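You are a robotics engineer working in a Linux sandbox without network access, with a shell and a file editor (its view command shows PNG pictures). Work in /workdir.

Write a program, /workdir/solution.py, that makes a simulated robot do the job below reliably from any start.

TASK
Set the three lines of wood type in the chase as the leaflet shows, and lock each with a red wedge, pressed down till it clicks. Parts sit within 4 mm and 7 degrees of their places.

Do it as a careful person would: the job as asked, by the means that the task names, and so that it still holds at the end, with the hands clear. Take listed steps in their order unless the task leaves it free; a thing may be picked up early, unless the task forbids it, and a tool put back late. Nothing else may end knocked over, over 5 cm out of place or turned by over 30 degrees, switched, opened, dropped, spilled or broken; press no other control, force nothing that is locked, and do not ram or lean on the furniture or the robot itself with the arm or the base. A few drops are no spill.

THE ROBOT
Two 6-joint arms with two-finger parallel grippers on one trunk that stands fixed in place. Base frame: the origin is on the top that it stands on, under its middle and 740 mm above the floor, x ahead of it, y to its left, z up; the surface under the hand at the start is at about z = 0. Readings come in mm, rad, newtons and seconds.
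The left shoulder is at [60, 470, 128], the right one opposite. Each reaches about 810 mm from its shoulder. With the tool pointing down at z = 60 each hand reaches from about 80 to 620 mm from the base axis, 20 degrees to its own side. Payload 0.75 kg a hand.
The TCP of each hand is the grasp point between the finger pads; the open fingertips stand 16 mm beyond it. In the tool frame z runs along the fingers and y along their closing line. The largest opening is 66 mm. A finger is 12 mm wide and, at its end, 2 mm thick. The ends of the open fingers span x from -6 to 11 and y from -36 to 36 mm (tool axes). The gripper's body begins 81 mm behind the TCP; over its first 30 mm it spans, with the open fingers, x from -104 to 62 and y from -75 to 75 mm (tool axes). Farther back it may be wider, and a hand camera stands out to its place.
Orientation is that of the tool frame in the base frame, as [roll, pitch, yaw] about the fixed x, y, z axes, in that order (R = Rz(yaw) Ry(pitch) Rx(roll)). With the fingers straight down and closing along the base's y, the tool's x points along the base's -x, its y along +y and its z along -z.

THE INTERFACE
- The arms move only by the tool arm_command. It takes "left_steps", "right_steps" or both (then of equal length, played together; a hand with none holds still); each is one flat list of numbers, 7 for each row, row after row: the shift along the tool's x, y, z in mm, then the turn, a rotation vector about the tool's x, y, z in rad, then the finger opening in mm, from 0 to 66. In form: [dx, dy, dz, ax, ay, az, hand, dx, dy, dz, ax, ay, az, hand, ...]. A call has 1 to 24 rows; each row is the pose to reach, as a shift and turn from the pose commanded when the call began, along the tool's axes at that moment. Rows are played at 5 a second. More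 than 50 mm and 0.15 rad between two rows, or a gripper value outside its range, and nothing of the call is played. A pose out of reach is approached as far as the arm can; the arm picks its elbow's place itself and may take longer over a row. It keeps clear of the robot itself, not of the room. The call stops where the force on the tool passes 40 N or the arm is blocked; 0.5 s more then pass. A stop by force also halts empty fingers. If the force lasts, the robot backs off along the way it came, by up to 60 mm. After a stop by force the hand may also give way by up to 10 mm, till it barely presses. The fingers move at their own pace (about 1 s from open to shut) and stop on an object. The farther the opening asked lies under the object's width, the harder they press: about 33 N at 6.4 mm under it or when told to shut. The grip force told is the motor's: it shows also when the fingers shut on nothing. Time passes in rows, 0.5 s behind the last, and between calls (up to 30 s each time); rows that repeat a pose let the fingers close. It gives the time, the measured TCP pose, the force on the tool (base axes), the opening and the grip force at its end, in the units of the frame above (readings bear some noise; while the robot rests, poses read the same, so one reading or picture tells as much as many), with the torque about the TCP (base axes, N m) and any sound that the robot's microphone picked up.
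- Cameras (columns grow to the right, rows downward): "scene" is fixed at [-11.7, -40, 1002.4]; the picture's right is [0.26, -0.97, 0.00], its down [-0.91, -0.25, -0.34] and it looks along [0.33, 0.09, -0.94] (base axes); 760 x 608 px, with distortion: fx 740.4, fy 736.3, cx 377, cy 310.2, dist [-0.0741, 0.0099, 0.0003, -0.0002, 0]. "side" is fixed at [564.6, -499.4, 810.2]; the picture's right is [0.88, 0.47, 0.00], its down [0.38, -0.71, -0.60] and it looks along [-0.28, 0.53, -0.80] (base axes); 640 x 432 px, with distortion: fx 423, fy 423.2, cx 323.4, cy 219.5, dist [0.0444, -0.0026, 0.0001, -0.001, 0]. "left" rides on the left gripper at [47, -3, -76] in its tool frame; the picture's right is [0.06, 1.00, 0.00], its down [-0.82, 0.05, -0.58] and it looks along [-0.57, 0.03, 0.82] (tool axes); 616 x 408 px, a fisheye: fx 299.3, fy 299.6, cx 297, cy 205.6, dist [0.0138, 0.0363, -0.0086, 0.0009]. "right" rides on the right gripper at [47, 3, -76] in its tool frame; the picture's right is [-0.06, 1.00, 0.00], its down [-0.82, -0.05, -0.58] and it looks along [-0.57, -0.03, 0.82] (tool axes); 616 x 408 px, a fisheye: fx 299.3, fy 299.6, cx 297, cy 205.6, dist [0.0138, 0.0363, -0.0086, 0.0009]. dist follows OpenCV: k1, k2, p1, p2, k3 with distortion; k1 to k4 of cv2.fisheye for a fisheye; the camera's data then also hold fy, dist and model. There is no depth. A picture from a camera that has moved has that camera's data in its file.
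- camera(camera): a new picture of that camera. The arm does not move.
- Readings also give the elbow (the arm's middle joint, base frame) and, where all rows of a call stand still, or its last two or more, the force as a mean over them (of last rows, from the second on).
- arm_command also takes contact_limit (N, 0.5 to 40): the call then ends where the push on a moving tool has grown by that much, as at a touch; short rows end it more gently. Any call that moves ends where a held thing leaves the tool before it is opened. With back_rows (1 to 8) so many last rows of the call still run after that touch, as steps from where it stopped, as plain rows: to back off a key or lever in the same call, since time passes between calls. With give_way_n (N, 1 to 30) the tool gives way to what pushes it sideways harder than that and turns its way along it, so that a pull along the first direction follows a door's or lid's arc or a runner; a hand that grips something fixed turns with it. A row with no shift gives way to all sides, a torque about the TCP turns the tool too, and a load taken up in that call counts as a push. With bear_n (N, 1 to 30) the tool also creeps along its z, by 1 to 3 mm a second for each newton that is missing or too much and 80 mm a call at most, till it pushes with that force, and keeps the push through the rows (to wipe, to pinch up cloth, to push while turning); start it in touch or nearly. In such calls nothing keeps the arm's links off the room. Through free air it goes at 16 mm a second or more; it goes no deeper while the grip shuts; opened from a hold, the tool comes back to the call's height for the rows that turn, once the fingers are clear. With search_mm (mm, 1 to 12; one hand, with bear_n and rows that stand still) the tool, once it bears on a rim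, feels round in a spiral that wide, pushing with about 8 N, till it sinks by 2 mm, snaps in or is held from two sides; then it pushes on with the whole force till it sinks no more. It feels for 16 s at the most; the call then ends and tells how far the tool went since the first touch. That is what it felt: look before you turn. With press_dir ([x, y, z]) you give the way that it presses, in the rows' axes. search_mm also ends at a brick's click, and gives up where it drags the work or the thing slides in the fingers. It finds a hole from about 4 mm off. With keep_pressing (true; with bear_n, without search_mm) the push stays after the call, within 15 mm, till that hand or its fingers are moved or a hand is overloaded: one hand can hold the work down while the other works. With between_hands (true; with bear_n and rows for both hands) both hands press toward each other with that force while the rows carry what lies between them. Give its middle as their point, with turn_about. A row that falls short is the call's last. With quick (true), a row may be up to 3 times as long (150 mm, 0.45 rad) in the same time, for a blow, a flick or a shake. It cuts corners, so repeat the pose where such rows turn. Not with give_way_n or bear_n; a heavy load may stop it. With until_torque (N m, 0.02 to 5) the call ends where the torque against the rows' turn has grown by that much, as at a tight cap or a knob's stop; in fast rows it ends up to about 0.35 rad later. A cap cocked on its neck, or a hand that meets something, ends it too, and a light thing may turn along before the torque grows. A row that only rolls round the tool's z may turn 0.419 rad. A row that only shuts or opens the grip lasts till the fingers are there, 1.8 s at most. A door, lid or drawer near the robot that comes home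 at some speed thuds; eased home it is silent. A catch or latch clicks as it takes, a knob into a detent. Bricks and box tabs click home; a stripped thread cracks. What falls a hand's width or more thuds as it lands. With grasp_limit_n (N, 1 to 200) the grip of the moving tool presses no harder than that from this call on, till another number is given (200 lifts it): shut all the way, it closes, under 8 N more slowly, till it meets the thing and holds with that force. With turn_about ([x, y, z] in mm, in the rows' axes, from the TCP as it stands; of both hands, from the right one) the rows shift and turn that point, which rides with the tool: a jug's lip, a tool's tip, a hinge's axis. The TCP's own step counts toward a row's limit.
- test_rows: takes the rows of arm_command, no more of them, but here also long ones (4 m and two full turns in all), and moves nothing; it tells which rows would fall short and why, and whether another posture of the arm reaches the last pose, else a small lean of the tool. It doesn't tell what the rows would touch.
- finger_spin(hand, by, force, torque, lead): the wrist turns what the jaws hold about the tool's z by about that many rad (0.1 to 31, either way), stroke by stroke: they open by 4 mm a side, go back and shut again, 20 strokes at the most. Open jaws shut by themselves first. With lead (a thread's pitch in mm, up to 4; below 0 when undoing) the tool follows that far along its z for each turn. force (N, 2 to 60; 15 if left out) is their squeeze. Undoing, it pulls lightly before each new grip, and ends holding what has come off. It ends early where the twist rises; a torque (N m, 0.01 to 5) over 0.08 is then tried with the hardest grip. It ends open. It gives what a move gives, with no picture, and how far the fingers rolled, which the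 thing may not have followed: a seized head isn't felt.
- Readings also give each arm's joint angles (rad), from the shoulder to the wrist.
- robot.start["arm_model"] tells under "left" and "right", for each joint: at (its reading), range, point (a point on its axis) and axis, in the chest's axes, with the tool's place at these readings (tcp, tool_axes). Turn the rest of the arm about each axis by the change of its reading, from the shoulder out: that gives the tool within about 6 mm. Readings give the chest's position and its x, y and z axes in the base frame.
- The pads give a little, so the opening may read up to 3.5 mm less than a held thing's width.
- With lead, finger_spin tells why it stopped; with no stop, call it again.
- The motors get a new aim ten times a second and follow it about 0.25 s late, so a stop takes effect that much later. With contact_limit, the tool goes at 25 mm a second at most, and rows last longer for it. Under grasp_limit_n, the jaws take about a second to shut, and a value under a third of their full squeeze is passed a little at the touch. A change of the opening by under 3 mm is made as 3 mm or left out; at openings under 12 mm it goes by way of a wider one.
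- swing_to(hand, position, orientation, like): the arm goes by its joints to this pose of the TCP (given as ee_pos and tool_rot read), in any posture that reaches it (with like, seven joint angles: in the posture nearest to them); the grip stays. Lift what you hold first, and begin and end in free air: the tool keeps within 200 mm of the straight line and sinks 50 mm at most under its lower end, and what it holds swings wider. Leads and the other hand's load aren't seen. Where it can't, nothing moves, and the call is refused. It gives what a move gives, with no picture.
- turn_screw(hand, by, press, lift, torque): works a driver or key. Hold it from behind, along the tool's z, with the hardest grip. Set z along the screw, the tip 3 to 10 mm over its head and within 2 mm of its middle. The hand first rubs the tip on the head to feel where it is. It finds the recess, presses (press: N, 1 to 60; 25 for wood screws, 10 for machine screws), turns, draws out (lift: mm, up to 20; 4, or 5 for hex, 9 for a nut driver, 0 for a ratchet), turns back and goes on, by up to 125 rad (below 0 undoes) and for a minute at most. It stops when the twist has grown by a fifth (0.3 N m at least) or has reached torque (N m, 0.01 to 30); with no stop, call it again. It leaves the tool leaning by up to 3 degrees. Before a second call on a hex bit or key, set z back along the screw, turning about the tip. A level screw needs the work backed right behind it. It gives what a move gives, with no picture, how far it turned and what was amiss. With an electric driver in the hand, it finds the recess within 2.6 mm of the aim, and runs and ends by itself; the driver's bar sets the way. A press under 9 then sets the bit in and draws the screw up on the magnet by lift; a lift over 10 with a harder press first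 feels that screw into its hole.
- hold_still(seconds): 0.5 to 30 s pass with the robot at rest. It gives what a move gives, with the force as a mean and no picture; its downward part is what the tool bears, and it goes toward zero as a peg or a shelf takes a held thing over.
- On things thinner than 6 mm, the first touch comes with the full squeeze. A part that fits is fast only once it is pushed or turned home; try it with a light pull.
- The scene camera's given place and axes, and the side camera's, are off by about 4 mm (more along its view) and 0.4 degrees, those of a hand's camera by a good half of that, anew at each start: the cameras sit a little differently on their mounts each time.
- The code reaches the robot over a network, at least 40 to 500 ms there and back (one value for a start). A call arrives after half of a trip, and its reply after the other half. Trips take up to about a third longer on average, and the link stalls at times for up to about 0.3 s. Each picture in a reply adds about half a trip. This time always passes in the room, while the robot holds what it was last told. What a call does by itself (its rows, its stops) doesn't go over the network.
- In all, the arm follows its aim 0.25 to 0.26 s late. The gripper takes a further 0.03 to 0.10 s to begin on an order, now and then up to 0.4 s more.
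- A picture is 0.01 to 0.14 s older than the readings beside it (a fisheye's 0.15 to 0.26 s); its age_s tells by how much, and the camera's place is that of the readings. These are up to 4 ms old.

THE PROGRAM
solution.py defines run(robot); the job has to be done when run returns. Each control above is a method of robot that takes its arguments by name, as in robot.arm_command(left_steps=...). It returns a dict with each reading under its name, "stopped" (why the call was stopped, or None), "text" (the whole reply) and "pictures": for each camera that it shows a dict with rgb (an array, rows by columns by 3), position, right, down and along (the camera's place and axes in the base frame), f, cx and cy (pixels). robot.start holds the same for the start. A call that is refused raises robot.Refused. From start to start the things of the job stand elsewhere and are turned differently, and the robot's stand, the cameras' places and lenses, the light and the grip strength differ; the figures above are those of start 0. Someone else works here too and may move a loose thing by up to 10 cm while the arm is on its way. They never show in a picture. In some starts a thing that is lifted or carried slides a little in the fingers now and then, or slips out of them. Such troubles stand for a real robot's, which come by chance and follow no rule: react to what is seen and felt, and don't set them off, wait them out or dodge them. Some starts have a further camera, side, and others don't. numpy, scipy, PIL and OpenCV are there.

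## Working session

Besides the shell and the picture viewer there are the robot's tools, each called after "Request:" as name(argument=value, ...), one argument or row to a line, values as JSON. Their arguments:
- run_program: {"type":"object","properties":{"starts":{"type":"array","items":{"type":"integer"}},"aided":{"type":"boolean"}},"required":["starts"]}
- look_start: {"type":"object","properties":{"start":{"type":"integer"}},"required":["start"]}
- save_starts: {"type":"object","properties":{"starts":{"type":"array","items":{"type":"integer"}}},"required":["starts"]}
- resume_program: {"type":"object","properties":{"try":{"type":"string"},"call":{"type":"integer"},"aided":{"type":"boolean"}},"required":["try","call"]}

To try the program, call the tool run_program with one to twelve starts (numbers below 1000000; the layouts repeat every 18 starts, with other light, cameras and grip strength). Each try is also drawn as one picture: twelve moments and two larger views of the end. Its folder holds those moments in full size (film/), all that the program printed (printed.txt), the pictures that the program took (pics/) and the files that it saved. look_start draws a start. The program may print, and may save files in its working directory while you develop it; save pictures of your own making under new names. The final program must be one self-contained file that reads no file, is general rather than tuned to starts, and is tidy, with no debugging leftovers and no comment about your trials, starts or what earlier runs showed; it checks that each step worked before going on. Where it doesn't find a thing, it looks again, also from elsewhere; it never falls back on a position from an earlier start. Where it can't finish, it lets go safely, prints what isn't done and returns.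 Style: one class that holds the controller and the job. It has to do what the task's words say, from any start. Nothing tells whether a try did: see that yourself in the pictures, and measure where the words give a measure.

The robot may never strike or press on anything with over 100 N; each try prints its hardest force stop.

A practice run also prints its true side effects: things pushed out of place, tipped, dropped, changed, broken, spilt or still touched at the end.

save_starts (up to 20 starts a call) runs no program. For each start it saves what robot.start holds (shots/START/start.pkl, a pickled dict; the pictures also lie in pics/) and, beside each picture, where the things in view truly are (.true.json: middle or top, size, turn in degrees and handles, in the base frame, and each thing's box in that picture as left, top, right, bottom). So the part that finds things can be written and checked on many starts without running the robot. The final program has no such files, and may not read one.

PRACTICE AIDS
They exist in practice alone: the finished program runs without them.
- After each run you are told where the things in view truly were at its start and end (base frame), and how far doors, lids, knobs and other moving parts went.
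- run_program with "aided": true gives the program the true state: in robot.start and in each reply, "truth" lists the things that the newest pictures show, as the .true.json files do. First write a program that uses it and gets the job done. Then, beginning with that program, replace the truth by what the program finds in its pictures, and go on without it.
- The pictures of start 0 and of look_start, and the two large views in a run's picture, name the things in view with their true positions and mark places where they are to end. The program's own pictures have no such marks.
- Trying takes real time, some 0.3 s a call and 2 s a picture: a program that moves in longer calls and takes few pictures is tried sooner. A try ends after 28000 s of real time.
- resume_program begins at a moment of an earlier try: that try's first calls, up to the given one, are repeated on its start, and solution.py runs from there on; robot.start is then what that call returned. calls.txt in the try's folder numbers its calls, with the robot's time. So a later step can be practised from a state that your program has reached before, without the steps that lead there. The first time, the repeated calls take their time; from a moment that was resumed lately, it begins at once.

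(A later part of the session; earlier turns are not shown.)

```bash
cd /workdir && sed -n 1,430p parts/b_class.py
```

```text
class Typesetter:
    """The controller and the job. A step that fails raises RuntimeError and is then planned anew."""

    SLACK = np.array([0.7, 0.7, 0.7, 0.004, 0.004, 0.004])      # what an arm's error model leaves over
    LOOSE = np.array([1.0, 1.0, 0.0, 0.0, 0.0, 0.02])           # a part sliding on its support
    MOVED = np.array([5.0, 5.0, 3.0, 0.1, 0.1, 0.1])            # a part that was knocked
    IN_HAND = np.array([1.5, 0.3, 1.5, 0.015, 0.05, 0.015])     # a part sliding between the fingers
    STANDING = np.array([8.0, 8.0, 3.0, 0.004, 0.004, 0.1])     # a part first seen on the table or a board
    FALLEN = np.array([10.0, 10.0, 10.0, 0.2, 0.2, 0.15])       # a part first seen after a fall
    SQUEEZE = 8.0                                               # how far under a part's width the fingers are sent

    # How far a path may bow at the shoulder and the elbow; distance and turn of each view for calibration.
    BOWS = ((0, 0), (-0.05, 0), (-0.12, 0.05), (-0.25, 0.15), (-0.25, 0.3), (-0.45, 0.4), (0, -0.1), (0.15, -0.3))
    CALIBRATION_VIEWS = ((230, 0), (190, 0.9), (170, 2.2), (170, -0.9), (170, -2.2), (220, 1.5), (220, -1.5))

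    def __init__(self, robot):
        self.robot = robot
        self.state, self.cov = np.zeros(0), np.zeros((0, 0))
        self.parts, self.spots, self.views, self.lost_at = [], [], [], {}
        self.leaflet_y, self.attempt, self.clicked = 0.0, None, False
        self.chase = self.add_body(EYE, np.zeros(6), sighted=False)
        self.arms = [self.add_arm("right", -1), self.add_arm("left", 1)]
        self.slots = self.lay_out_slots()

    @staticmethod
    def lay_out_slots():
        letters, wedges = [], []
        for number, line in enumerate(LINES):
            end, before, y = HALF_LENGTH, None, PITCH * (1 - number)
            for kind in line + ("wedge",):
                width, _, height = size_of(kind)
                x = (end - HALF_LENGTH) / 2 if kind == "wedge" else end - width / 2
                before = Record(kind=kind, line=number + 1, before=before, part=None, done=False,
                                frame=shift(x, y, FLOOR + height / 2))
                (wedges if kind == "wedge" else letters).append(before)
                end -= width
        return letters + wedges

    # ------------------------------------------------------------------------------------ the filter

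    def add_body(self, base, sigma, parent=None, **more):
        """Adds a frame whose pose on its parent is base, but for errors that the filter estimates."""
        index = len(self.state) + np.arange(len(sigma))
        self.state = np.r_[self.state, np.zeros(len(sigma))]
        self.cov = block_diag(self.cov, np.diag(np.square(sigma)))
        return Record(base=base, index=index, parent=parent, **more)

    def add_arm(self, name, side):
        start = self.robot.start
        shoulder = shift(*np.add(start["chest position"], start["arm_model"][name]["point"][1]))
        read = self.read_pose(start, name)
        q = inverse(inv(shoulder) @ read)
        stand = self.add_body(shoulder, (4, 4, 4, 0.004, 0.004, 0.004))
        links = self.add_body(None, [0.03] * 3 + [0.05] * 3 + [0.01] * 6 + [0.004] * 3, stand, q=q)
        flange = self.add_body(EYE, (1, 1, 1, 0.02, 0.02, 0.02), links)
        tool = self.add_body(EYE, self.SLACK, flange)
        camera = self.add_body(inv(read) @ make_view(start["pictures"][name]).stated,
                               (2, 2, 2.5, 0.005, 0.005, 0.005), tool)
        return Record(name=name, side=side, stand=stand, links=links, tool=tool, camera=camera,
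                      aim=q + friction(q)[0], lead=np.zeros(6), opening=WIDE, width=start[name + "_gripper_width"],
                      trust=0.25, force=np.zeros(3), held=None, parked=False, calibrated=False, finger_looks=0,
                      failed=[])

    def add_part(self, kind, frame, sigma):
        part = self.add_body(frame, np.zeros(6), kind=kind, seen=1, missed=0, sighted=True, expected=True,
                             tracked=kind != "wedge", levelled=False, outlines=[])
        self.loosen(part, sigma)
        self.parts.append(part)
        return part

    def forget(self, part):
        self.parts = [other for other in self.parts if other is not part]
        if part.seen > 1:
            self.lost_at[part.kind] = self.place(part)[:3, 3]
        for slot in self.slots:
            if slot.part is part:
                slot.part, slot.done = None, False

    def restart(self, body, parent, frame, sigma):
        """Gives a body a new parent and a fresh estimate; frame is its pose in the room."""
        body.parent, body.base = parent, inv(self.place(parent)) @ frame
        self.state[body.index] = self.cov[body.index] = self.cov[:, body.index] = 0
        self.loosen(body, sigma)

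    def loosen(self, body, sigma):
        """Widens a body's uncertainty; sigma is taken along the axes that the body has when upright."""
        turn = self.place(body)[:3, :3].T @ spin(Z, heading(self.place(body)))[:3, :3]
        spread = block_diag(turn, turn) * sigma
        self.cov[np.ix_(body.index, body.index)] += spread @ spread.T

    @staticmethod
    def on_parent(body, errors):
        if body.base is None:
            return forward(body.q + joint_errors(body.q) @ errors)
        return body.base @ nudge(errors)

    def place(self, body, state=None):
        if body is None:
            return EYE
        state = self.state if state is None else state
        return self.place(body.parent, state) @ self.on_parent(body, state[body.index])

    def between(self, origin, body, state=None):
        return inv(self.place(origin, state)) @ self.place(body, state)

    def sensitivity(self, body, state, known):
        """How a body moves in the room with each of the estimated errors."""
        if body is None:
            return np.zeros((6, len(state)))
        if id(body) not in known:
            errors = state[body.index]
            back = inv(self.on_parent(body, errors))
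            moves = np.array([back @ self.on_parent(body, errors + step) for step in 1e-6 * np.eye(len(errors))])
            own = 1e6 * moves[:, [0, 1, 2, 2, 0, 1], [3, 3, 3, 1, 2, 0]].T
            known[id(body)] = self.sensitivity(body.parent, state, known).copy()
            known[id(body)][:, body.index] += adjoint(self.place(body, state)) @ own
        return known[id(body)]

    def motion(self, camera, body, state, known):
        """How a body moves before a camera, along its own axes, with each of the estimated errors."""
        return adjoint(inv(self.place(body, state))) @ (self.sensitivity(body, state, known)
                                                        - self.sensitivity(camera, state, known))

    def evidence(self, view, frame, sight):
        """What a sight tells of its body's pose: an information matrix and its pull on that pose."""
        def seen_at(moved):
            return sight.weights @ (project(view, moved, sight.points) - sight.pixels).ravel()

        misfit = seen_at(frame)
        slopes = np.array([seen_at(frame @ nudge(step)) - misfit for step in 1e-5 * np.eye(6)]) * 1e5
        trusted = slopes / (1 + (misfit / sight.outlier) ** 2)
        information = trusted @ slopes.T
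        bias = np.array([0.08, 0.08, 0.2, 0.002, 0.002, 0.001]) * max(norm(frame[:3, 3]) / 190, 1) ** 2
        limit = inv(np.eye(6) + information * bias ** 2)
        return limit @ information, -limit @ trusted @ misfit

    def fuse(self, view, camera, sights, state):
        """An iterated Kalman update, begun at state. A part that is far from where it was is taken as moved."""
        for _ in range(3):
            known, prior = {}, self.cov.copy()
            information, pull = np.zeros_like(prior), np.zeros(len(state))
            for sight in sights:
                motion = self.motion(camera, sight.body, state, known)
                own, own_pull = self.evidence(view, self.between(camera, sight.body, state), sight)
                own_pull += own @ motion @ (state - self.state)
                spread = own + own @ motion @ self.cov @ motion.T @ own + 1e-6 * np.eye(6)
                if hasattr(sight.body, "kind") and own_pull @ np.linalg.solve(spread, own_pull) > 40:
                    jump = 3 * self.IN_HAND if self.is_held(sight.body) else self.MOVED
                    prior[sight.body.index, sight.body.index] += jump ** 2
                information += motion.T @ own @ motion
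                pull += motion.T @ own_pull
            cov = np.linalg.solve(np.eye(len(state)) + prior @ information, prior)
            state = self.state + cov @ pull
        return state, (cov + cov.T) / 2

    def settle_levels(self):
        """A part whose height is known well enough stands on a board, like most, or else on the table."""
        blocks = [part for part in self.parts
                  if part.parent is None and part.tracked and not self.is_in_chase(self.place(part)[:3, 3], 20)]
        for part in blocks:
            frame = self.place(part)
            row = np.zeros(len(self.state))
            row[part.index[:3]] = part.base[Z, :3]
            level, variance = self.level_under(part.kind, frame), row @ self.cov @ row
            error = level - underside(part.kind, frame)
            witnesses = sum(other.levelled and norm(self.place(other)[:3, 3] - frame[:3, 3]) < 250 for other in blocks)
            if not part.levelled and variance < 1.5 ** 2 and abs(error) < 2 and (level > 0 or witnesses > 2):
                gain = self.cov @ row / (variance + 0.3 ** 2)
                self.state, self.cov = self.state + gain * error, self.cov - np.outer(gain, row @ self.cov)
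                part.levelled = True

    @staticmethod
    def level_under(kind, frame):
        return BOARD if underside(kind, frame) > BOARD / 2 else 0.0

    # ------------------------------------------------------------------------------------ seeing

    def hidden(self, camera, body, points, state):
        """Which points of a body lie behind other parts."""
        eye, ends = self.place(camera, state)[:3, 3], apply(self.place(body, state), points)
        result = np.zeros(len(points), bool)
        for part in self.parts:
            if part is not body:
                back = inv(self.place(part, state))
                start = apply(back, eye)
                rays, half = apply(back, ends) - start + 1e-9, size_of(part.kind) / 2 + (1, 1, 0)
                half[Z] -= 0 if part.kind == "wedge" else 1.2
                cuts = np.array([(-half - start) / rays, (half - start) / rays])
                enter, leave = cuts.min(0).max(1), cuts.max(0).min(1)
                result |= (enter < leave) & (enter < 1) & (leave > 0)
        return result

    def in_plain_view(self, view, camera, part, state):
        frame = self.between(camera, part, state)
        points = np.array(list(itertools.product((-1, 0, 1), (-1, 0, 1), (0,)))) * (size_of(part.kind) / 2 - 4)
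        if part.kind != "wedge":
            points[:, Z] = FACE
            if not faces_camera(view, frame @ shift(0, 0, FACE)):
                return False
        return (self.is_near(frame) and is_blind(view, project(view, frame, points)).sum() <= 1 + self.is_held(part)
                and not self.hidden(camera, part, points, state).any())

    def is_held(self, part):
        return any(part is arm.held for arm in self.arms)

    @staticmethod
    def is_near(frame):
        return frame[Z, 3] > 30 and norm(frame[:3, 3]) < 330

    def edge_sight(self, view, camera, body, edges, reach, state):
        if body is not camera.parent:
            edges = edges[~self.hidden(camera, body, edges[:, :3], state)]
        if len(edges) < 4:
            return None
        in_view, found, pixels, normals = find_edges(view, self.between(camera, body, state), edges, reach)
        if found.sum() < 4:
            return None
        noise, near = (3.0, reach / 4 + 1) if hasattr(body, "kind") else (0.5, reach / 4)
        return Record(body=body, points=edges[found, :3], pixels=pixels[found], outlier=near / noise,
                      weights=block_diag(*normals[found]) / noise, found=edges[found], sought=edges[in_view])

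    def bare_edges(self, camera, state):
        """The chase's edges beside which a camera sees the floor or the table, and not a part."""
        eye = self.between(self.chase, camera, state)[:3, 3]
        edges = chase_edges(eye)
        rays = edges[:, :3] + 2.5 * edges[:, 6:9] - eye
        return edges[~self.hidden(camera, self.chase, eye + rays * (FLOOR - eye[Z]) / rays[:, Z:], state)]

    def glyph_sight(self, view, part, face, reach):
        """Finds a block's face near that pose before the camera."""
        angles = (-0.24, -0.12, 0, 0.12, 0.24) if reach > 4 else (0,)
        score, _, face = search_glyphs(view, face, (part.kind,), reach, angles)[0]
        sight = align_glyph(view, face, part.kind) if score > 0.5 else None
        if sight is None or sight.score < 0.8:
            return None
        return Record(body=part, outlier=np.inf, **vars(sight))

    def fitting(self, view, camera, sight, state):
        """Those of a sight's edge points that lie on the estimated edges."""
        pixels = project(view, self.between(camera, sight.body, state), sight.points)
        return sight.found[abs(sight.weights @ (pixels - sight.pixels).ravel()) < 1.6 * sight.outlier]

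    def track(self, view, camera, bodies, state):
        """Looks for bodies ever nearer to the estimate. Gives their sights and the filter's update."""
        known, doubts, sights = {}, {}, {}
        for body in bodies:
            motion = self.motion(camera, body, self.state, known)
            sigma = np.sqrt(np.diag(motion @ self.cov @ motion.T))
            doubts[id(body)] = 3 * np.hypot(sigma[:3].max(), sigma[5] * (70 if body is self.chase else 10))
        for stage in range(4):
            for body in bodies:
                frame, doubt = self.between(camera, body, state), doubts[id(body)]
                reach = max(3, int(min(doubt * view.focal[0] / norm(frame[:3, 3]) + 4, 16) / 1.8 ** stage))
                if body is self.chase:
                    sights[id(body)] = self.edge_sight(view, camera, body, self.bare_edges(camera, state), reach, state)
                elif body.kind == "wedge" and self.is_near(frame):
                    edges = wedge_edges(view, frame)
                    if body.parent is self.chase:
                        edges = edges[apply(self.between(self.chase, body, state), edges[:, :3])[:, Z] > WALL + 1]
                    sights[id(body)] = self.edge_sight(view, camera, body, edges, reach, state)
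                elif stage < 2 and not sights.get(id(body)) and self.in_plain_view(view, camera, body, state):
                    sights[id(body)] = self.glyph_sight(view, body, frame @ shift(0, 0, FACE), int(min(doubt + 3, 18)))
            state, cov = self.fuse(view, camera, [sight for sight in sights.values() if sight], state)
        return sights, state, cov

    def observe(self, view, camera, guesses=()):
        """Updates the filter with all that a picture shows, but without the chase if its edges do not fit."""
        def support(trial):
            sight = trial[0][id(self.chase)]
            fitting = self.fitting(view, camera, sight, trial[1]) if sight else ()
            if len(fitting) < 18 or count_ends(fitting) < 0.4 * count_ends(sight.sought):
                return 0
            return len(fitting) / len(sight.sought)

        parts = [part for part in self.parts if part.tracked]
        trial = max((self.track(view, camera, parts + [self.chase], guess) for guess in (self.state, *guesses)),
                    key=support)
        self.chase.sighted = support(trial) > 0.6
        if not self.chase.sighted and trial[0][id(self.chase)]:
            trial = self.track(view, camera, parts, self.state)
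        sights, state, self.cov = trial
        self.state = state
        for part in self.parts:
            sight = sights.get(id(part))
            part.sighted = bool(sight) and (part.kind != "wedge" or len(self.fitting(view, camera, sight, state)) >= 8)
            part.expected = self.in_plain_view(view, camera, part, self.state)

    def measure_fingers(self, view, arm):
        """The fingertips show how the camera sits on the hand."""
        state, edges = self.state, finger_edges(arm.width)
        for reach in (4, 3) if arm.finger_looks else (18, 9, 5, 3):
            sight = self.edge_sight(view, arm.camera, arm.tool, edges, reach, state)
            if sight is None:
                return
            state, cov = self.fuse(view, arm.camera, [sight], state)
        if len(self.fitting(view, arm.camera, sight, state)) >= 32:
            self.state, self.cov = state, cov
            arm.finger_looks += 1

    def guess_chase(self, view, camera, sweep):
        """Estimates that put the chase where its pattern shows within that sweep, or a line beside that."""
        angles = np.arange(-sweep, sweep + 1, 8) / 200
        frame = search_chase(view, self.between(camera, self.chase) @ shift(0, 0, 8), sweep, angles)[1]
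        points = np.array([(60, 0, 8), (-60, 0, 8), (0, 60, 8), (0, -60, 8)])
        for line in (0, -1, 1):
            sight = Record(body=self.chase, points=points, pixels=project(view, frame, points + (0, line * PITCH, -8)),
                           weights=np.eye(8) / 2, outlier=np.inf)
            yield self.fuse(view, camera, [sight], self.state)[0]

    def take_picture(self, arm):
        view = make_view(self.robot.camera(camera=arm.name)["pictures"][arm.name])
        if arm.finger_looks < 4 and not arm.held:
            self.measure_fingers(view, arm)
        mask_fingers(view, self.between(arm.camera, arm.tool), arm.width)
        return view

    def look(self, arm, sweep=0, fallen=None):
        """Takes a picture with a hand's camera and brings the map up to date. A kind of part may have fallen."""
        view = self.take_picture(arm)
        self.observe(view, arm.camera, self.guess_chase(view, arm.camera, sweep) if sweep else ())
        if arm.calibrated:
            self.find_wedges(view, arm.camera, fallen == "wedge")
            self.tally()
            if fallen in GLYPHS:
                self.find_fallen(view, arm.camera, fallen)
            self.find_blocks(view, arm.camera)
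            self.settle_levels()
        return view

    def look_at_chase(self, arm):
        """Tells whether the chase, or the type in it, is seen where it was."""
        self.loosen(self.chase, 0.3 * self.LOOSE)
        self.look(arm)
        return self.chase.sighted or sum(self.sits_well(slot) for slot in self.slots if slot.done) > 2

    def follow_chase(self, arm):
        """Looks for a chase that has been moved: from high above and from several sides, then all over the table."""
        middle = self.place(self.chase)[:3, 3]
        self.loosen(self.chase, (40, 40, 0, 0, 0, 0.3))
        for offset in ((0, 0, 0), (-50, 60, 0), (-50, -60, 0), (50, 0, 0)):
            if self.view_from(arm, middle + offset, 270):
                self.look(arm, sweep=128)
                if self.chase.sighted:
                    return
        self.restart(self.chase, None, *self.spot_chase())
        raise RuntimeError("the chase is not where it was")

    def tally(self):
        """Drops the loose parts that are no longer where they were."""
        for part in self.parts:
            if part.sighted:
                part.seen, part.missed = part.seen + 1, 0
            elif part.expected and part.parent is None:
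                part.missed += 1
                if part.missed >= min(part.seen, 2):
                    self.forget(part)

    def is_known(self, camera, point):
        """Whether the line of sight to a point at the height of the faces runs into a part on the map."""
        ray = point - self.place(camera)[:3, 3]
        return self.hidden(camera, None, [point - 11 * ray / ray[Z]], self.state)[0]

    def is_in_chase(self, point, margin=0):
        return (abs(apply(inv(self.place(self.chase)), point)[:2]) < np.add(OUTER, margin)).all()

    def is_in_work_area(self, point):
        far = LEAFLET_FOOT + 15 if abs(point[Y] - self.leaflet_y) < LEAFLET_HALF + 15 else 640
        return 60 < point[X] < far and abs(point[Y]) < TABLE_HALF

    def add_block(self, view, camera, kind, face, sigma):
        """Puts a block on the map, if a second look at the picture bears it out; face is its pose in the room."""
        part = self.add_part(kind, face @ shift(0, 0, -FACE), sigma)
        sight = (self.in_plain_view(view, camera, part, self.state)
                 and self.glyph_sight(view, part, inv(self.place(camera)) @ face, 2))
        if sight:
            self.state, self.cov = self.fuse(view, camera, [sight], self.state)
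        else:
            self.forget(part)

    def find_blocks(self, view, camera):
        """Looks for blocks that stand face up and are not on the map."""
        eye = self.place(camera)
        for spot in dark_spots(view, eye, BOARD + size_of("E")[Z] / 2 + FACE - 0.5):
            if (not self.is_in_work_area(spot) or self.is_known(camera, spot) or self.is_in_chase(spot)
                    or unit(eye[:3, 3] - spot)[Z] < 0.62):
                continue
            match = read_block(view, inv(eye) @ shift(*spot), 19)
            point = match and (eye @ match[1])[:3, 3]
            if match and not self.is_known(camera, point) and not self.is_in_chase(point):
                match = read_block(view, match[1], 5, least=0.8)
                if match:
                    self.add_block(view, camera, match[0], eye @ match[1], self.STANDING)

    def find_fallen(self, view, camera, kind):
        """Looks for a block that may lie on the chase, on its side or aslant."""
        def is_new(point):
            pixel = project(view, inv(eye), point)
            return self.is_in_work_area(point) and all(norm(pixel - other) > radius for other, radius in taken)

        eye, taken = self.place(camera), []
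        for part in self.parts:
            if part.sighted or part.kind == kind:
                face = self.between(camera, part) @ shift(0, 0, FACE)
                taken.append((project(view, face, (0, 0, 0)), size_of(part.kind)[X] / 2 * pixels_per_mm(view, face)))
        matches = [read_fallen(view, eye, spot, kind) for spot in filter(is_new, dark_spots(view, eye, 25))]
        for score, face in sorted(matches, key=lambda match: -match[0]):
            if score > 1.25 and is_new(face[:3, 3]) and (read_block(view, inv(eye) @ face, 5) or (kind,))[0] == kind:
                ray = face[:3, 3] - eye[:3, 3]
                rise = np.mean(self.levels_at(face[:3, 3])) - underside(kind, face @ shift(0, 0, -FACE))
                return self.add_block(view, camera, kind, shift(*ray * rise / ray[Z]) @ face, self.FALLEN)

    def levels_at(self, point):
        """The lowest and the highest level on which a loose part may lie there."""
        return (FLOOR, SKYLINE - 5) if self.is_in_chase(point) else (0, BOARD)

    def find_wedges(self, view, camera, on_chase):
        eye, to_chase = self.place(camera), inv(self.place(self.chase))
        for outline in red_outlines(view):
            middle = unproject(view, eye, [outline.middle], BOARD + 8)[0]
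            at_red_end = self.is_in_chase(middle) and apply(to_chase, middle)[X] < RED_FROM + 6
            middle = unproject(view, eye, [outline.middle], np.mean(self.levels_at(middle)) + 11)[0]
            distance = norm(middle - eye[:3, 3])
            wedges = [part for part in self.parts if part.kind == "wedge"]
            if (not 380 < outline.area * (distance / view.focal[0]) ** 2 < 1400 or distance > 330
                    or not self.is_in_work_area(middle) or at_red_end):
                continue
            pixels = [project(view, self.between(camera, wedge), (0, 0, 0)) for wedge in wedges]
            wedge = next((wedge for wedge, pixel in zip(wedges, pixels)
                          if norm(pixel - outline.middle) < 0.8 * np.sqrt(outline.area)), None)
```

```bash
cd /workdir && sed -n 431,860p parts/b_class.py
```

```text
            if wedge is None and (on_chase or not self.is_in_chase(middle)):
                rim = unproject(view, eye, outline.pixels, middle[Z])[:, :2]
                x, y = np.linalg.svd(rim - rim.mean(0), full_matrices=False)[2][0]
                sightings = [(view, eye, outline.pixels)]
                misfit, frame = fit_wedge(sightings, middle, np.arctan2(-x, y), self.levels_at(middle))[0]
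                if misfit < 1.5:
                    wedge = self.add_part("wedge", frame, self.STANDING)
                    wedge.seen = 0
            if wedge and wedge.parent is None:
                wedge.sighted |= not wedge.tracked
                wedge.outlines = wedge.outlines[-3:] + [(view, eye, outline.pixels)]

    # ------------------------------------------------------------------------------------ moving

    @staticmethod
    def read_pose(reply, name):
        return pose(Rotation.from_euler("xyz", reply[name + "_tool_rot"]).as_matrix(), reply[name + "_ee_pos"])

    def note_pose(self, arm, read):
        """Takes over a read pose. The farther the arm has gone, the less its old slack tells."""
        q = inverse(inv(arm.stand.base) @ read)
        kept, index = np.exp(-norm(q - arm.links.q) / 0.4 - 0.02), arm.tool.index
        arm.links.q = q
        self.state[index] *= kept
        self.cov[index] *= kept
        self.cov[:, index] *= kept
        self.cov[index, index] += (1 - kept ** 2) * self.SLACK ** 2

    def solver(self, arm):
        """A function that gives the joint readings at which the tool truly has a pose."""
        before, after = inv(self.place(arm.stand)), inv(self.between(arm.links, arm.tool))
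        errors = self.state[arm.links.index]

        def joints(tool, least_bend=0.2):
            q = inverse(before @ tool @ after, least_bend)
            return q - joint_errors(q - errors[:6]) @ errors
        return joints

    def command(self, arm, rows):
        """Plays rows. Where they end early, the command is only roughly known till the next free move."""
        reply = self.robot.arm_command(**{arm.name + "_steps": np.ravel(rows).tolist()})
        self.note_pose(arm, self.read_pose(reply, arm.name))
        arm.width, arm.force, arm.parked = reply[arm.name + "_gripper_width"], reply[arm.name + "_ft_force"], False
        self.clicked |= any(sound in str(reply.get("heard")) for sound in ("snap", "click"))
        trouble = reply["stopped"] or ("out of reach" in reply["text"] and "a pose was out of reach")
        if trouble:
            arm.aim, arm.trust = arm.links.q + (0 if reply["stopped"] else friction(arm.links.q)[0]), 1.0
        if arm.held and arm.width < arm.opening + 2:
            part, arm.held = arm.held, None
            self.forget(part)
            raise RuntimeError(f"the {part.kind} slipped out of the fingers")
        if trouble:
            raise RuntimeError(f"the {arm.name} arm was held up: {trouble}")

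    def drive(self, arm, path, touching=False):
        """Plays a path of joint angles, with each joint's command ahead of it by that joint's friction."""
        last, aims = arm.links.q, [arm.aim]
        for q in path:
            sag, band = friction(q)
            lead = np.clip(arm.lead + (q - last) / 0.0015, -1, 1)
            if len(aims) > 1 and abs(lead - arm.lead)[1:3].max() > 0.8:
                aims += aims[-1:] * 2       # time for the shoulder or the elbow to get to where it turns back
            arm.lead, last = lead, q
            aim = q + sag + arm.lead * band
            step = twist_of(inv(forward(aims[-1])) @ forward(aim))
            count = int(max(norm(step[:3]) / 45, norm(step[3:]) / 0.135, abs(aim - aims[-1]).max() / 0.2)) + 1
            aims += list(np.linspace(aims[-1], aim, count + 1)[1:])
        aims = aims[1:] + aims[-1:]
        for chunk in np.array_split(aims, (len(aims) + 21) // 22):
            back, arm.aim = inv(forward(arm.aim)), chunk[-1]
            self.command(arm, [np.r_[twist_of(back @ forward(aim)), arm.opening] for aim in chunk])
            if abs(arm.links.q - chunk[-1]).max() > 0.2:
                arm.aim, arm.trust = arm.links.q + friction(arm.links.q)[0], 1.0
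                raise RuntimeError(f"the {arm.name} arm did not follow its path")
        if not touching:
            arm.aim, arm.trust = arm.aim + arm.trust * (arm.links.q + sag + arm.lead * band - arm.aim), 0.25

    def straight(self, arm, poses, step):
        """Joint angles along straight lines through these poses of the tool."""
        joints, path = self.solver(arm), []
        for start, end in zip(poses, poses[1:]):
            twist = twist_of(inv(start) @ end)
            count = int(max(norm(twist[:3]), 250 * norm(twist[3:])) / step) + 1
            path += [joints(start @ nudge(twist * (i + 1) / count)) for i in range(count)]
        return path

    def move(self, arm, *goals, step=7, touching=False):
        self.drive(arm, self.straight(arm, (self.place(arm.tool),) + goals, step), touching)

    def tip_error(self, arm, goal):
        """The way from the fingertips to where they are at the goal: across and along their closing line, and up."""
        way = apply(goal, (0, 0, TIP + 6)) - apply(self.place(arm.tool), (0, 0, TIP + 6))
        return apply(spin(Z, -heading(goal)), way)

    def lower(self, arm, *goals, **options):
        """A move down that must not end on anything."""
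        self.move(arm, *goals, **options)
        if self.tip_error(arm, goals[-1])[Z] < (-4.5 if arm.force[Z] > 10 else -7):
            raise RuntimeError(f"the {arm.name} hand met something on its way down")

    def correct(self, arm, goal, tolerance):
        """Moves again till the tool is that near to the goal."""
        for _ in range(3):
            if (abs(self.tip_error(arm, goal)) > tolerance).any():
                self.move(arm, goal)

    def lowest(self, arm, tool):
        """The height of the lowest point of the fingertips and what they hold."""
        tips = apply(tool, TIP_CORNERS * (1, 1.6, 1))[:, Z].min()
        return min(tips, underside(arm.held.kind, tool @ self.between(arm.tool, arm.held))) if arm.held else tips

    def travel(self, arm, goal, opening=None):
        """Takes an arm to a goal, once the other one is out of its way."""
        for other in self.arms:
            if other is not arm and not other.parked:
                self.park(other)
        self.swing(arm, goal, opening)

    def swing(self, arm, goal, opening):
        """Goes up, across in joint space by the clearest of several arcs, and down to the goal."""
        start, joints = self.place(arm.tool), self.solver(arm)
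        above = [raised(tool, max(SKYLINE + 28 - self.lowest(arm, tool), 8)) for tool in (start, goal)]
        ends = [joints(tool, 0.3) for tool in above]
        shares = np.linspace(0, 1, int(abs(ends[1] - ends[0]).max() / 0.12) + 5)
        shares = (shares + (1 - np.cos(np.pi * shares)) / 2)[:, None] / 2
        before, after = self.place(arm.stand), self.between(arm.links, arm.tool)

        def arc(bow):
            return ends[0] + shares * (ends[1] - ends[0]) + np.sin(np.pi * shares) * (0, bow[0], bow[1], 0, 0, 0)

        def risk(q):
            tool = before @ forward(q + joint_errors(q) @ self.state[arm.links.index]) @ after
            return max(room_depth(tool, q, self.leaflet_y) + 15, 0) + 3 * max(SKYLINE + 22 - self.lowest(arm, tool), 0)

        bow = min(self.BOWS, key=lambda bow: 10 * norm(bow) + sum(map(risk, arc(bow)[1:-1])))
        rise = self.straight(arm, (start, above[0]), 14)
        if arm.trust == 1 or opening not in (None, arm.opening) and self.lowest(arm, start) < SKYLINE + 3:
            self.drive(arm, rise)
            rise = []
        arm.opening = arm.opening if opening is None else opening
        self.drive(arm, rise + list(arc(bow)[1:]) + self.straight(arm, (above[1], goal), 7))

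    def park(self, arm):
        self.swing(arm, shift(200, 430 * arm.side, 250) @ spin(Y, np.pi), None if arm.held else WIDE)
        arm.parked = True

    def set_fingers(self, arm, opening):
        """Sends the fingers to an opening and gives them time to get there."""
        arm.opening = opening
        for _ in range(3):
            self.command(arm, [[0] * 6 + [opening]] * 2)
            if arm.width > opening - 1.5:
                return

    def relax(self, arm):
        """Takes the push off the arm, so that it stays where it is when the fingers open."""
        q = arm.links.q
        sag, band = friction(q)
        aim = q + sag + np.clip(arm.aim - q - sag, -0.7 * band, 0.7 * band)
        step = twist_of(inv(forward(arm.aim)) @ forward(aim))
        arm.lead = (aim - q - sag) / band
        count, arm.aim = int(max(norm(step[:3]) / 20, norm(step[3:]) / 0.1)) + 1, aim
        self.command(arm, [np.r_[step * (i + 1) / count, arm.opening] for i in range(count)])

    # ------------------------------------------------------------------------------------ planning

    def effort(self, joints, tool, rise=0):
        """How awkward a pose of the tool is; infinite where it, or the pose that far above it, is out of reach."""
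        postures = np.array([joints(tool), joints(raised(tool, rise))])
        margins = np.minimum(postures - JOINT_LOW, JOINT_HIGH - postures).min(0)
        depth = room_depth(tool, postures[1], self.leaflet_y) if margins.min() > 0 else np.inf
        if depth > 25:
            return np.inf
        lean = np.arccos(np.clip(-tool[Z, Z], -1, 1))
        return (4 * lean ** 2 + 0.5 * max(-tool[Z, X], 0) + 0.5 * np.square(np.maximum(1 - margins / 0.25, 0)).sum()
                + 0.2 * max(depth + 6, 0))

    @staticmethod
    def mistrust(arm, tool):
        """A cost for a pose of the tool that is like those at which steps have failed."""
        return 3 * sum((abs(inv(tool) @ other - EYE) < (0.25, 0.25, 0.25, 25)).all() for other in arm.failed)

    def view_from(self, arm, point, distance, yaws=np.arange(12) * np.pi / 6, slant=0.2):
        """Brings a hand's camera to that distance from a point. Tells whether the arm can do so."""
        ahead = arm.camera.base[:3, 3] + distance * np.array([-np.sin(slant), 0, np.cos(slant)])
        joints = self.solver(arm)
        tools = [flat(*point, yaw) @ spin(Y, np.pi + lean) @ shift(*-ahead)
                 for yaw in yaws for lean in (0, -0.25, 0.25, -0.5)]
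        costs = [self.effort(joints, tool) + 0.3 * abs(joints(tool) - arm.links.q).max() + 2 * self.mistrust(arm, tool)
                 if self.lowest(arm, tool) > SKYLINE + 10 else np.inf for tool in tools]
        if min(costs) > 4.5:
            return False
        tool, attempt = tools[int(np.argmin(costs))], self.attempt
        self.attempt = arm, tool
        self.travel(arm, tool, None if arm.held else WIDE)
        self.attempt = attempt
        return True

    def obstacles(self, part):
        """Points along the top edges of the other parts and of the chase."""
        square = np.array([(x, y, 0) for x in np.linspace(-1, 1, 7) for y in np.linspace(-1, 1, 7)])
        clouds = [apply(self.place(self.chase), square * (*OUTER, 0) + (0, 0, WALL))]
        for other in self.parts:
            if other is not part:
                frame = self.place(other)
                upright = flat(*frame[:2, 3], apply(frame, corners_of(other.kind))[:, Z].max() - 1.5, heading(frame))
                extent = abs(inv(upright)[:3, :3] @ frame[:3, :3]) @ size_of(other.kind)
                clouds.append(apply(upright, square * extent / 2))
        return np.concatenate(clouds)

    @staticmethod
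    def fit_fingers(tool, width, obstacles):
        """The opening at which the hand best keeps clear of the obstacles, and how far it still intrudes."""
        points = apply(inv(tool), obstacles)
        depths = {opening: max(hand_depth(points, opening).max() + 1.5, 0) for opening in width + np.array([12, 9, 6])}
        opening = min(depths, key=lambda opening: depths[opening] - 0.25 * opening)
        return opening, depths[opening]

    def floor_at(self, kind, frame):
        """How low the fingertips may go beside a part."""
        return max(underside(kind, frame) + 3, WALL + 2.4 if self.is_in_chase(frame[:3, 3]) else 0)

    def grips(self, kind, start, goal):
        """Poses of the tool on a part, closing along its level y or else x axis, that suit its start and its goal."""
        across = spin(Z, np.pi / 2) if max(abs(start[Z, Y]), abs(goal[Z, Y])) > 0.7 else EYE
        rolls = [np.arctan2(-(frame @ across)[Z, X], frame[Z, Z]) for frame in (start, goal)]
        turn = (rolls[1] - rolls[0] + np.pi) % (2 * np.pi) - np.pi
        if abs(turn) > 2 or max(abs((frame @ across)[Z, Y]) for frame in (start, goal)) > 0.7:
            return
        leans = np.radians((-5, 0, 5)) + turn / 2 if abs(turn) > 1 else np.radians((0, -10, 10, -20, 20, -30, 30))
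        floors = [self.floor_at(kind, frame) for frame in (start, goal)]
        centre, depth = (0, 0, 4 if abs(turn) < 1 else 0), 6
        if kind == "wedge":
            centre, depth = ((-1.5, 0, 5), 4) if floors[1] > WALL else ((0, 0, 1), 4)
        for lean, flip in itertools.product(leans, (0, np.pi)):
            grip = (across @ shift(*centre) @ spin(Y, -lean - rolls[0]) @ spin(Z, flip) @ spin(Y, np.pi)
                    @ shift(-PAD, 0, depth - TIP))
            back = max((floor - apply(frame @ grip, TIP_CORNERS)[:, Z].min()) / -(frame @ grip)[Z, Z]
                       for frame, floor in zip((start, goal), floors))
            yield grip @ shift(0, 0, -max(back, 0))

    def best_carry(self, kind, start, goal, solvers, obstacles):
        """The easiest way to take a part from start to goal in one grip, or None."""
        best = None
        for grip in self.grips(kind, start, goal):
            for arm, joints in zip(self.arms, solvers):
                cost = self.effort(joints, start @ grip, 36)
                cost += self.effort(joints, goal @ grip, 38) if cost < np.inf else 0
                if cost < (best.cost if best else np.inf):
                    for tool in (start @ grip, goal @ grip):
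                        intrusion = self.fit_fingers(tool, width_in(grip, kind), obstacles)[1]
                        cost += 0.3 * intrusion + self.mistrust(arm, tool)
                    if best is None or cost < best.cost:
                        best = Record(cost=cost, arm=arm, grip=grip, goal=goal)
        return best

    def plan(self, part, slot):
        """The first carry of the easiest route to a slot, straight or by way of a free spot, or None."""
        kind, start = part.kind, self.place(part)
        solvers, obstacles = [self.solver(arm) for arm in self.arms], self.obstacles(part)

        def onward(frame, targets):
            carries = [(self.best_carry(kind, frame, goal, solvers, obstacles), rest) for goal, rest in targets]
            carries = [Record(**vars(carry), total=carry.cost + 2.5 + rest) for carry, rest in carries if carry]
            return min(carries, key=lambda carry: carry.total, default=None)

        goal = self.place(self.chase) @ slot.frame
        goals = [(goal, 0), (goal @ spin(Z, np.pi), 0)] if kind in ("flower", "wedge") else [(goal, 0)]
        direct = onward(start, goals) if start[Z, Z] > 0.7 else None
        if direct and direct.total < 5.5:
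            return Record(**vars(direct), slot=slot)
        upright, lying = [], []
        for frame in self.stands(part, EYE):
            carry = onward(frame, goals)
            upright += [(frame, carry.total)] if carry else []
        if start[Z, Z] < 0.7:
            for (frame, rest), side in itertools.product(upright, (-1, 1)):
                rolled = resting(kind, frame @ spin(Y, side * np.pi / 2), underside(kind, frame))
                if start[Z, Z] < -0.7 or rolled[Z, X] * start[Z, X] > 0:
                    carry = onward(rolled, [(frame, rest)])
                    lying += [(rolled, carry.total)] if carry else []
        relay = onward(start, upright + lying)
        if direct and (relay is None or direct.total < relay.total):
            return Record(**vars(direct), slot=slot)
        return relay and Record(**vars(relay), slot=None)

    def map_free_spots(self, view):
        """Notes the places where the picture shows bare table or bare board."""
        grid = raster(400, 640, 0.25) + (280, 0, BOARD / 2)
        pixels = project(view, inv(view.stated), grid)
        colours = np.log(sample(cv2.GaussianBlur(view.image, (0, 0), 2), pixels) + 10)
        tint = colours[..., 0] - colours[..., 2]
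        disc = cv2.getStructuringElement(cv2.MORPH_ELLIPSE, (17, 17))
        bare = ((cv2.morphologyEx(tint, cv2.MORPH_GRADIENT, disc) < 0.2)
                & (cv2.morphologyEx(colours[..., 1], cv2.MORPH_GRADIENT, disc) < 0.4)
                & (cv2.dilate(is_blind(view, pixels).astype(np.uint8), disc) == 0))
        green = colours[..., 1] > colours[..., 0] + 0.1
        self.spots = [np.r_[point[:2], 0] for point in grid[bare & green]]

    def map_board_spots(self):
        """Notes places on the boards: those where parts lie, drawn in from the rim toward their neighbours."""
        places = np.array([self.place(part)[:2, 3] for part in self.parts
                           if part.levelled and self.level_under(part.kind, self.place(part)) > 0])
        for place in places:
            near = places[norm(places - place, axis=1) < 130]
            if len(near) > 2:
                self.spots.append(np.r_[(place + near.mean(0)) / 2, BOARD])

    def room_at(self, point, part):
        """How far a point is from the nearest part other than that one."""
        return min((norm(self.place(other)[:2, 3] - point[:2]) for other in self.parts if other is not part),
                   default=np.inf)

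    def free_spots(self, part):
        """A few well spread spots clear of everything but that part: some for both arms, some near the part."""
        def for_both(spot):
            return np.hypot(spot[X] - 60, abs(spot[Y]) + 470) + 3 * max(205 + 0.27 * abs(spot[Y]) - spot[X], 0)

        def near(spot):
            return norm(spot - start) + max(260 - spot[X], 0)

        start, chosen = self.place(part)[:3, 3], []
        others = np.array([self.place(other)[:2, 3] for other in self.parts if other is not part] + [(0, 0)])
        for count, order in ((5, for_both), (9, near)):
            for spot in sorted(self.spots, key=order):
                if (len(chosen) < count and all(norm(spot - other) > 50 for other in chosen) and spot[X] > 150
                        and norm(others - spot[:2], axis=1).min() > 55 and not self.is_in_chase(spot, 42)):
                    chosen.append(spot)
        return chosen

    def stands(self, part, like):
        """Poses of a part on the free spots, the same way up as in that pose."""
        rest = squared(spin(Z, -heading(like)) @ like)
        return [resting(part.kind, flat(*spot, yaw) @ rest, spot[Z])
                for spot in self.free_spots(part) for yaw in np.arange(8) * np.pi / 4]

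    # ------------------------------------------------------------------------------------ handling

    def check_reach(self, arm, tool, part):
        if self.effort(self.solver(arm), tool, 30) == np.inf:
            raise RuntimeError(f"the {arm.name} arm does not reach far enough for the {part.kind}")

    def pick(self, arm, part, grip):
        """Looks at a part from just above, takes it, and lifts it."""
        width = width_in(grip, part.kind)
        for attempt in range(4):
            goal, top = self.place(part) @ grip, apply(self.place(part), corners_of(part.kind))[:, Z].max()
            hover, self.attempt = raised(goal, max(SKYLINE, top) + 12 - self.lowest(arm, goal)), (arm, goal)
            self.check_reach(arm, goal, part)
            opening = self.fit_fingers(goal, width, self.obstacles(part))[0]
            if attempt == 0:
                self.travel(arm, hover, opening)
            else:
                arm.opening = opening
                self.move(arm, hover)
            self.loosen(part, 2 * self.LOOSE)
            self.confirm(arm, part, self.look(arm))
            goal = self.place(part) @ grip
            if norm(self.tip_error(arm, goal)[:2]) < 4 and abs(twist_of(inv(goal) @ self.place(arm.tool))[5]) < 0.12:
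                break
        else:
            raise RuntimeError(f"the hand did not come over the {part.kind}")
        self.lower(arm, raised(goal, 14), goal)
        self.correct(arm, goal, (2.5, 2.5, 1.8))
        self.set_fingers(arm, width - self.SQUEEZE)
        if not -5 < arm.width - width < 1.5:
            self.set_fingers(arm, opening)
            self.loosen(part, 5 * self.LOOSE)
            raise RuntimeError(f"the fingers missed the {part.kind}")
        start, held = self.place(part), self.between(arm.tool, part)
        square = Rotation.align_vectors([(0, 1, 0)], [held[:3, :3] @ grip[:3, Y]])[0].as_matrix()
        self.restart(part, arm.tool, self.place(arm.tool) @ pose(square @ held[:3, :3], held[:3, 3] * (1, 0, 1)),
                     self.IN_HAND)
        arm.held, arm.source = part, start

    def confirm(self, arm, part, view):
        """Makes sure that a close picture shows the part, and that it is what it was taken for."""
        good = part.sighted or (part.kind == "wedge" and part.parent is self.chase)
        if good and part.kind != "wedge":
            face = self.between(arm.camera, part) @ shift(0, 0, FACE)
            kind, read = read_block(view, face, 8) or (None, face)
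            good = kind == part.kind and (kind == "flower" or read[:3, X] @ face[:3, X] > 0.8)
        if not good:
            self.forget(part)
            self.find_blocks(view, arm.camera)
            raise RuntimeError(f"the {part.kind} is not where it was")

    def tool_for(self, arm, frame):
        """The pose of the tool that brings what it holds to that pose."""
        return frame @ self.between(arm.held, arm.tool)

    def find_in_hand(self, arm):
        """Makes sure that the last picture showed the held part, or else looks for it farther off."""
        if not arm.held.sighted:
            self.loosen(arm.held, 4 * self.IN_HAND)
            self.look(arm)
        return arm.held.sighted

    def let_go(self, arm, parent, level, sigma):
        """Opens the fingers, rises, and looks at how the part has come to rest."""
        part = arm.held
        self.relax(arm)
        frame, arm.held = self.place(part), None
        self.restart(part, parent, resting(part.kind, frame, level), sigma)
        part.levelled, part.outlines = True, []
        self.set_fingers(arm, arm.opening + self.SQUEEZE + 8)
        tool = self.place(arm.tool)
        self.move(arm, raised(tool, SKYLINE + 12 - self.lowest(arm, tool)))
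        if arm.width < arm.opening - 1.5:
            raise RuntimeError(f"the {arm.name} fingers did not open")
        self.look(arm)

    def put_down(self, arm, goal):
        """Stands the held part on a free spot."""
        part, level = arm.held, underside(arm.held.kind, goal)
        self.attempt = arm, self.tool_for(arm, goal)
        self.travel(arm, self.tool_for(arm, raised(goal, SKYLINE + 8 - level)))
        self.loosen(part, self.IN_HAND)
        self.look(arm)
        self.find_in_hand(arm)
        if self.room_at(goal[:3, 3], part) < 30:
            raise RuntimeError("a spot is no longer free")
        self.lower(arm, self.tool_for(arm, raised(goal, 5)))
        self.move(arm, self.tool_for(arm, raised(goal, -2.5)), step=3, touching=True)
        self.let_go(arm, None, level, (2, 2, 0.3, 0.01, 0.01, 0.05))
        if not part.sighted:
            self.forget(part)
            raise RuntimeError(f"the {part.kind} did not stay where it was put")

    def free_end(self, slot):
```

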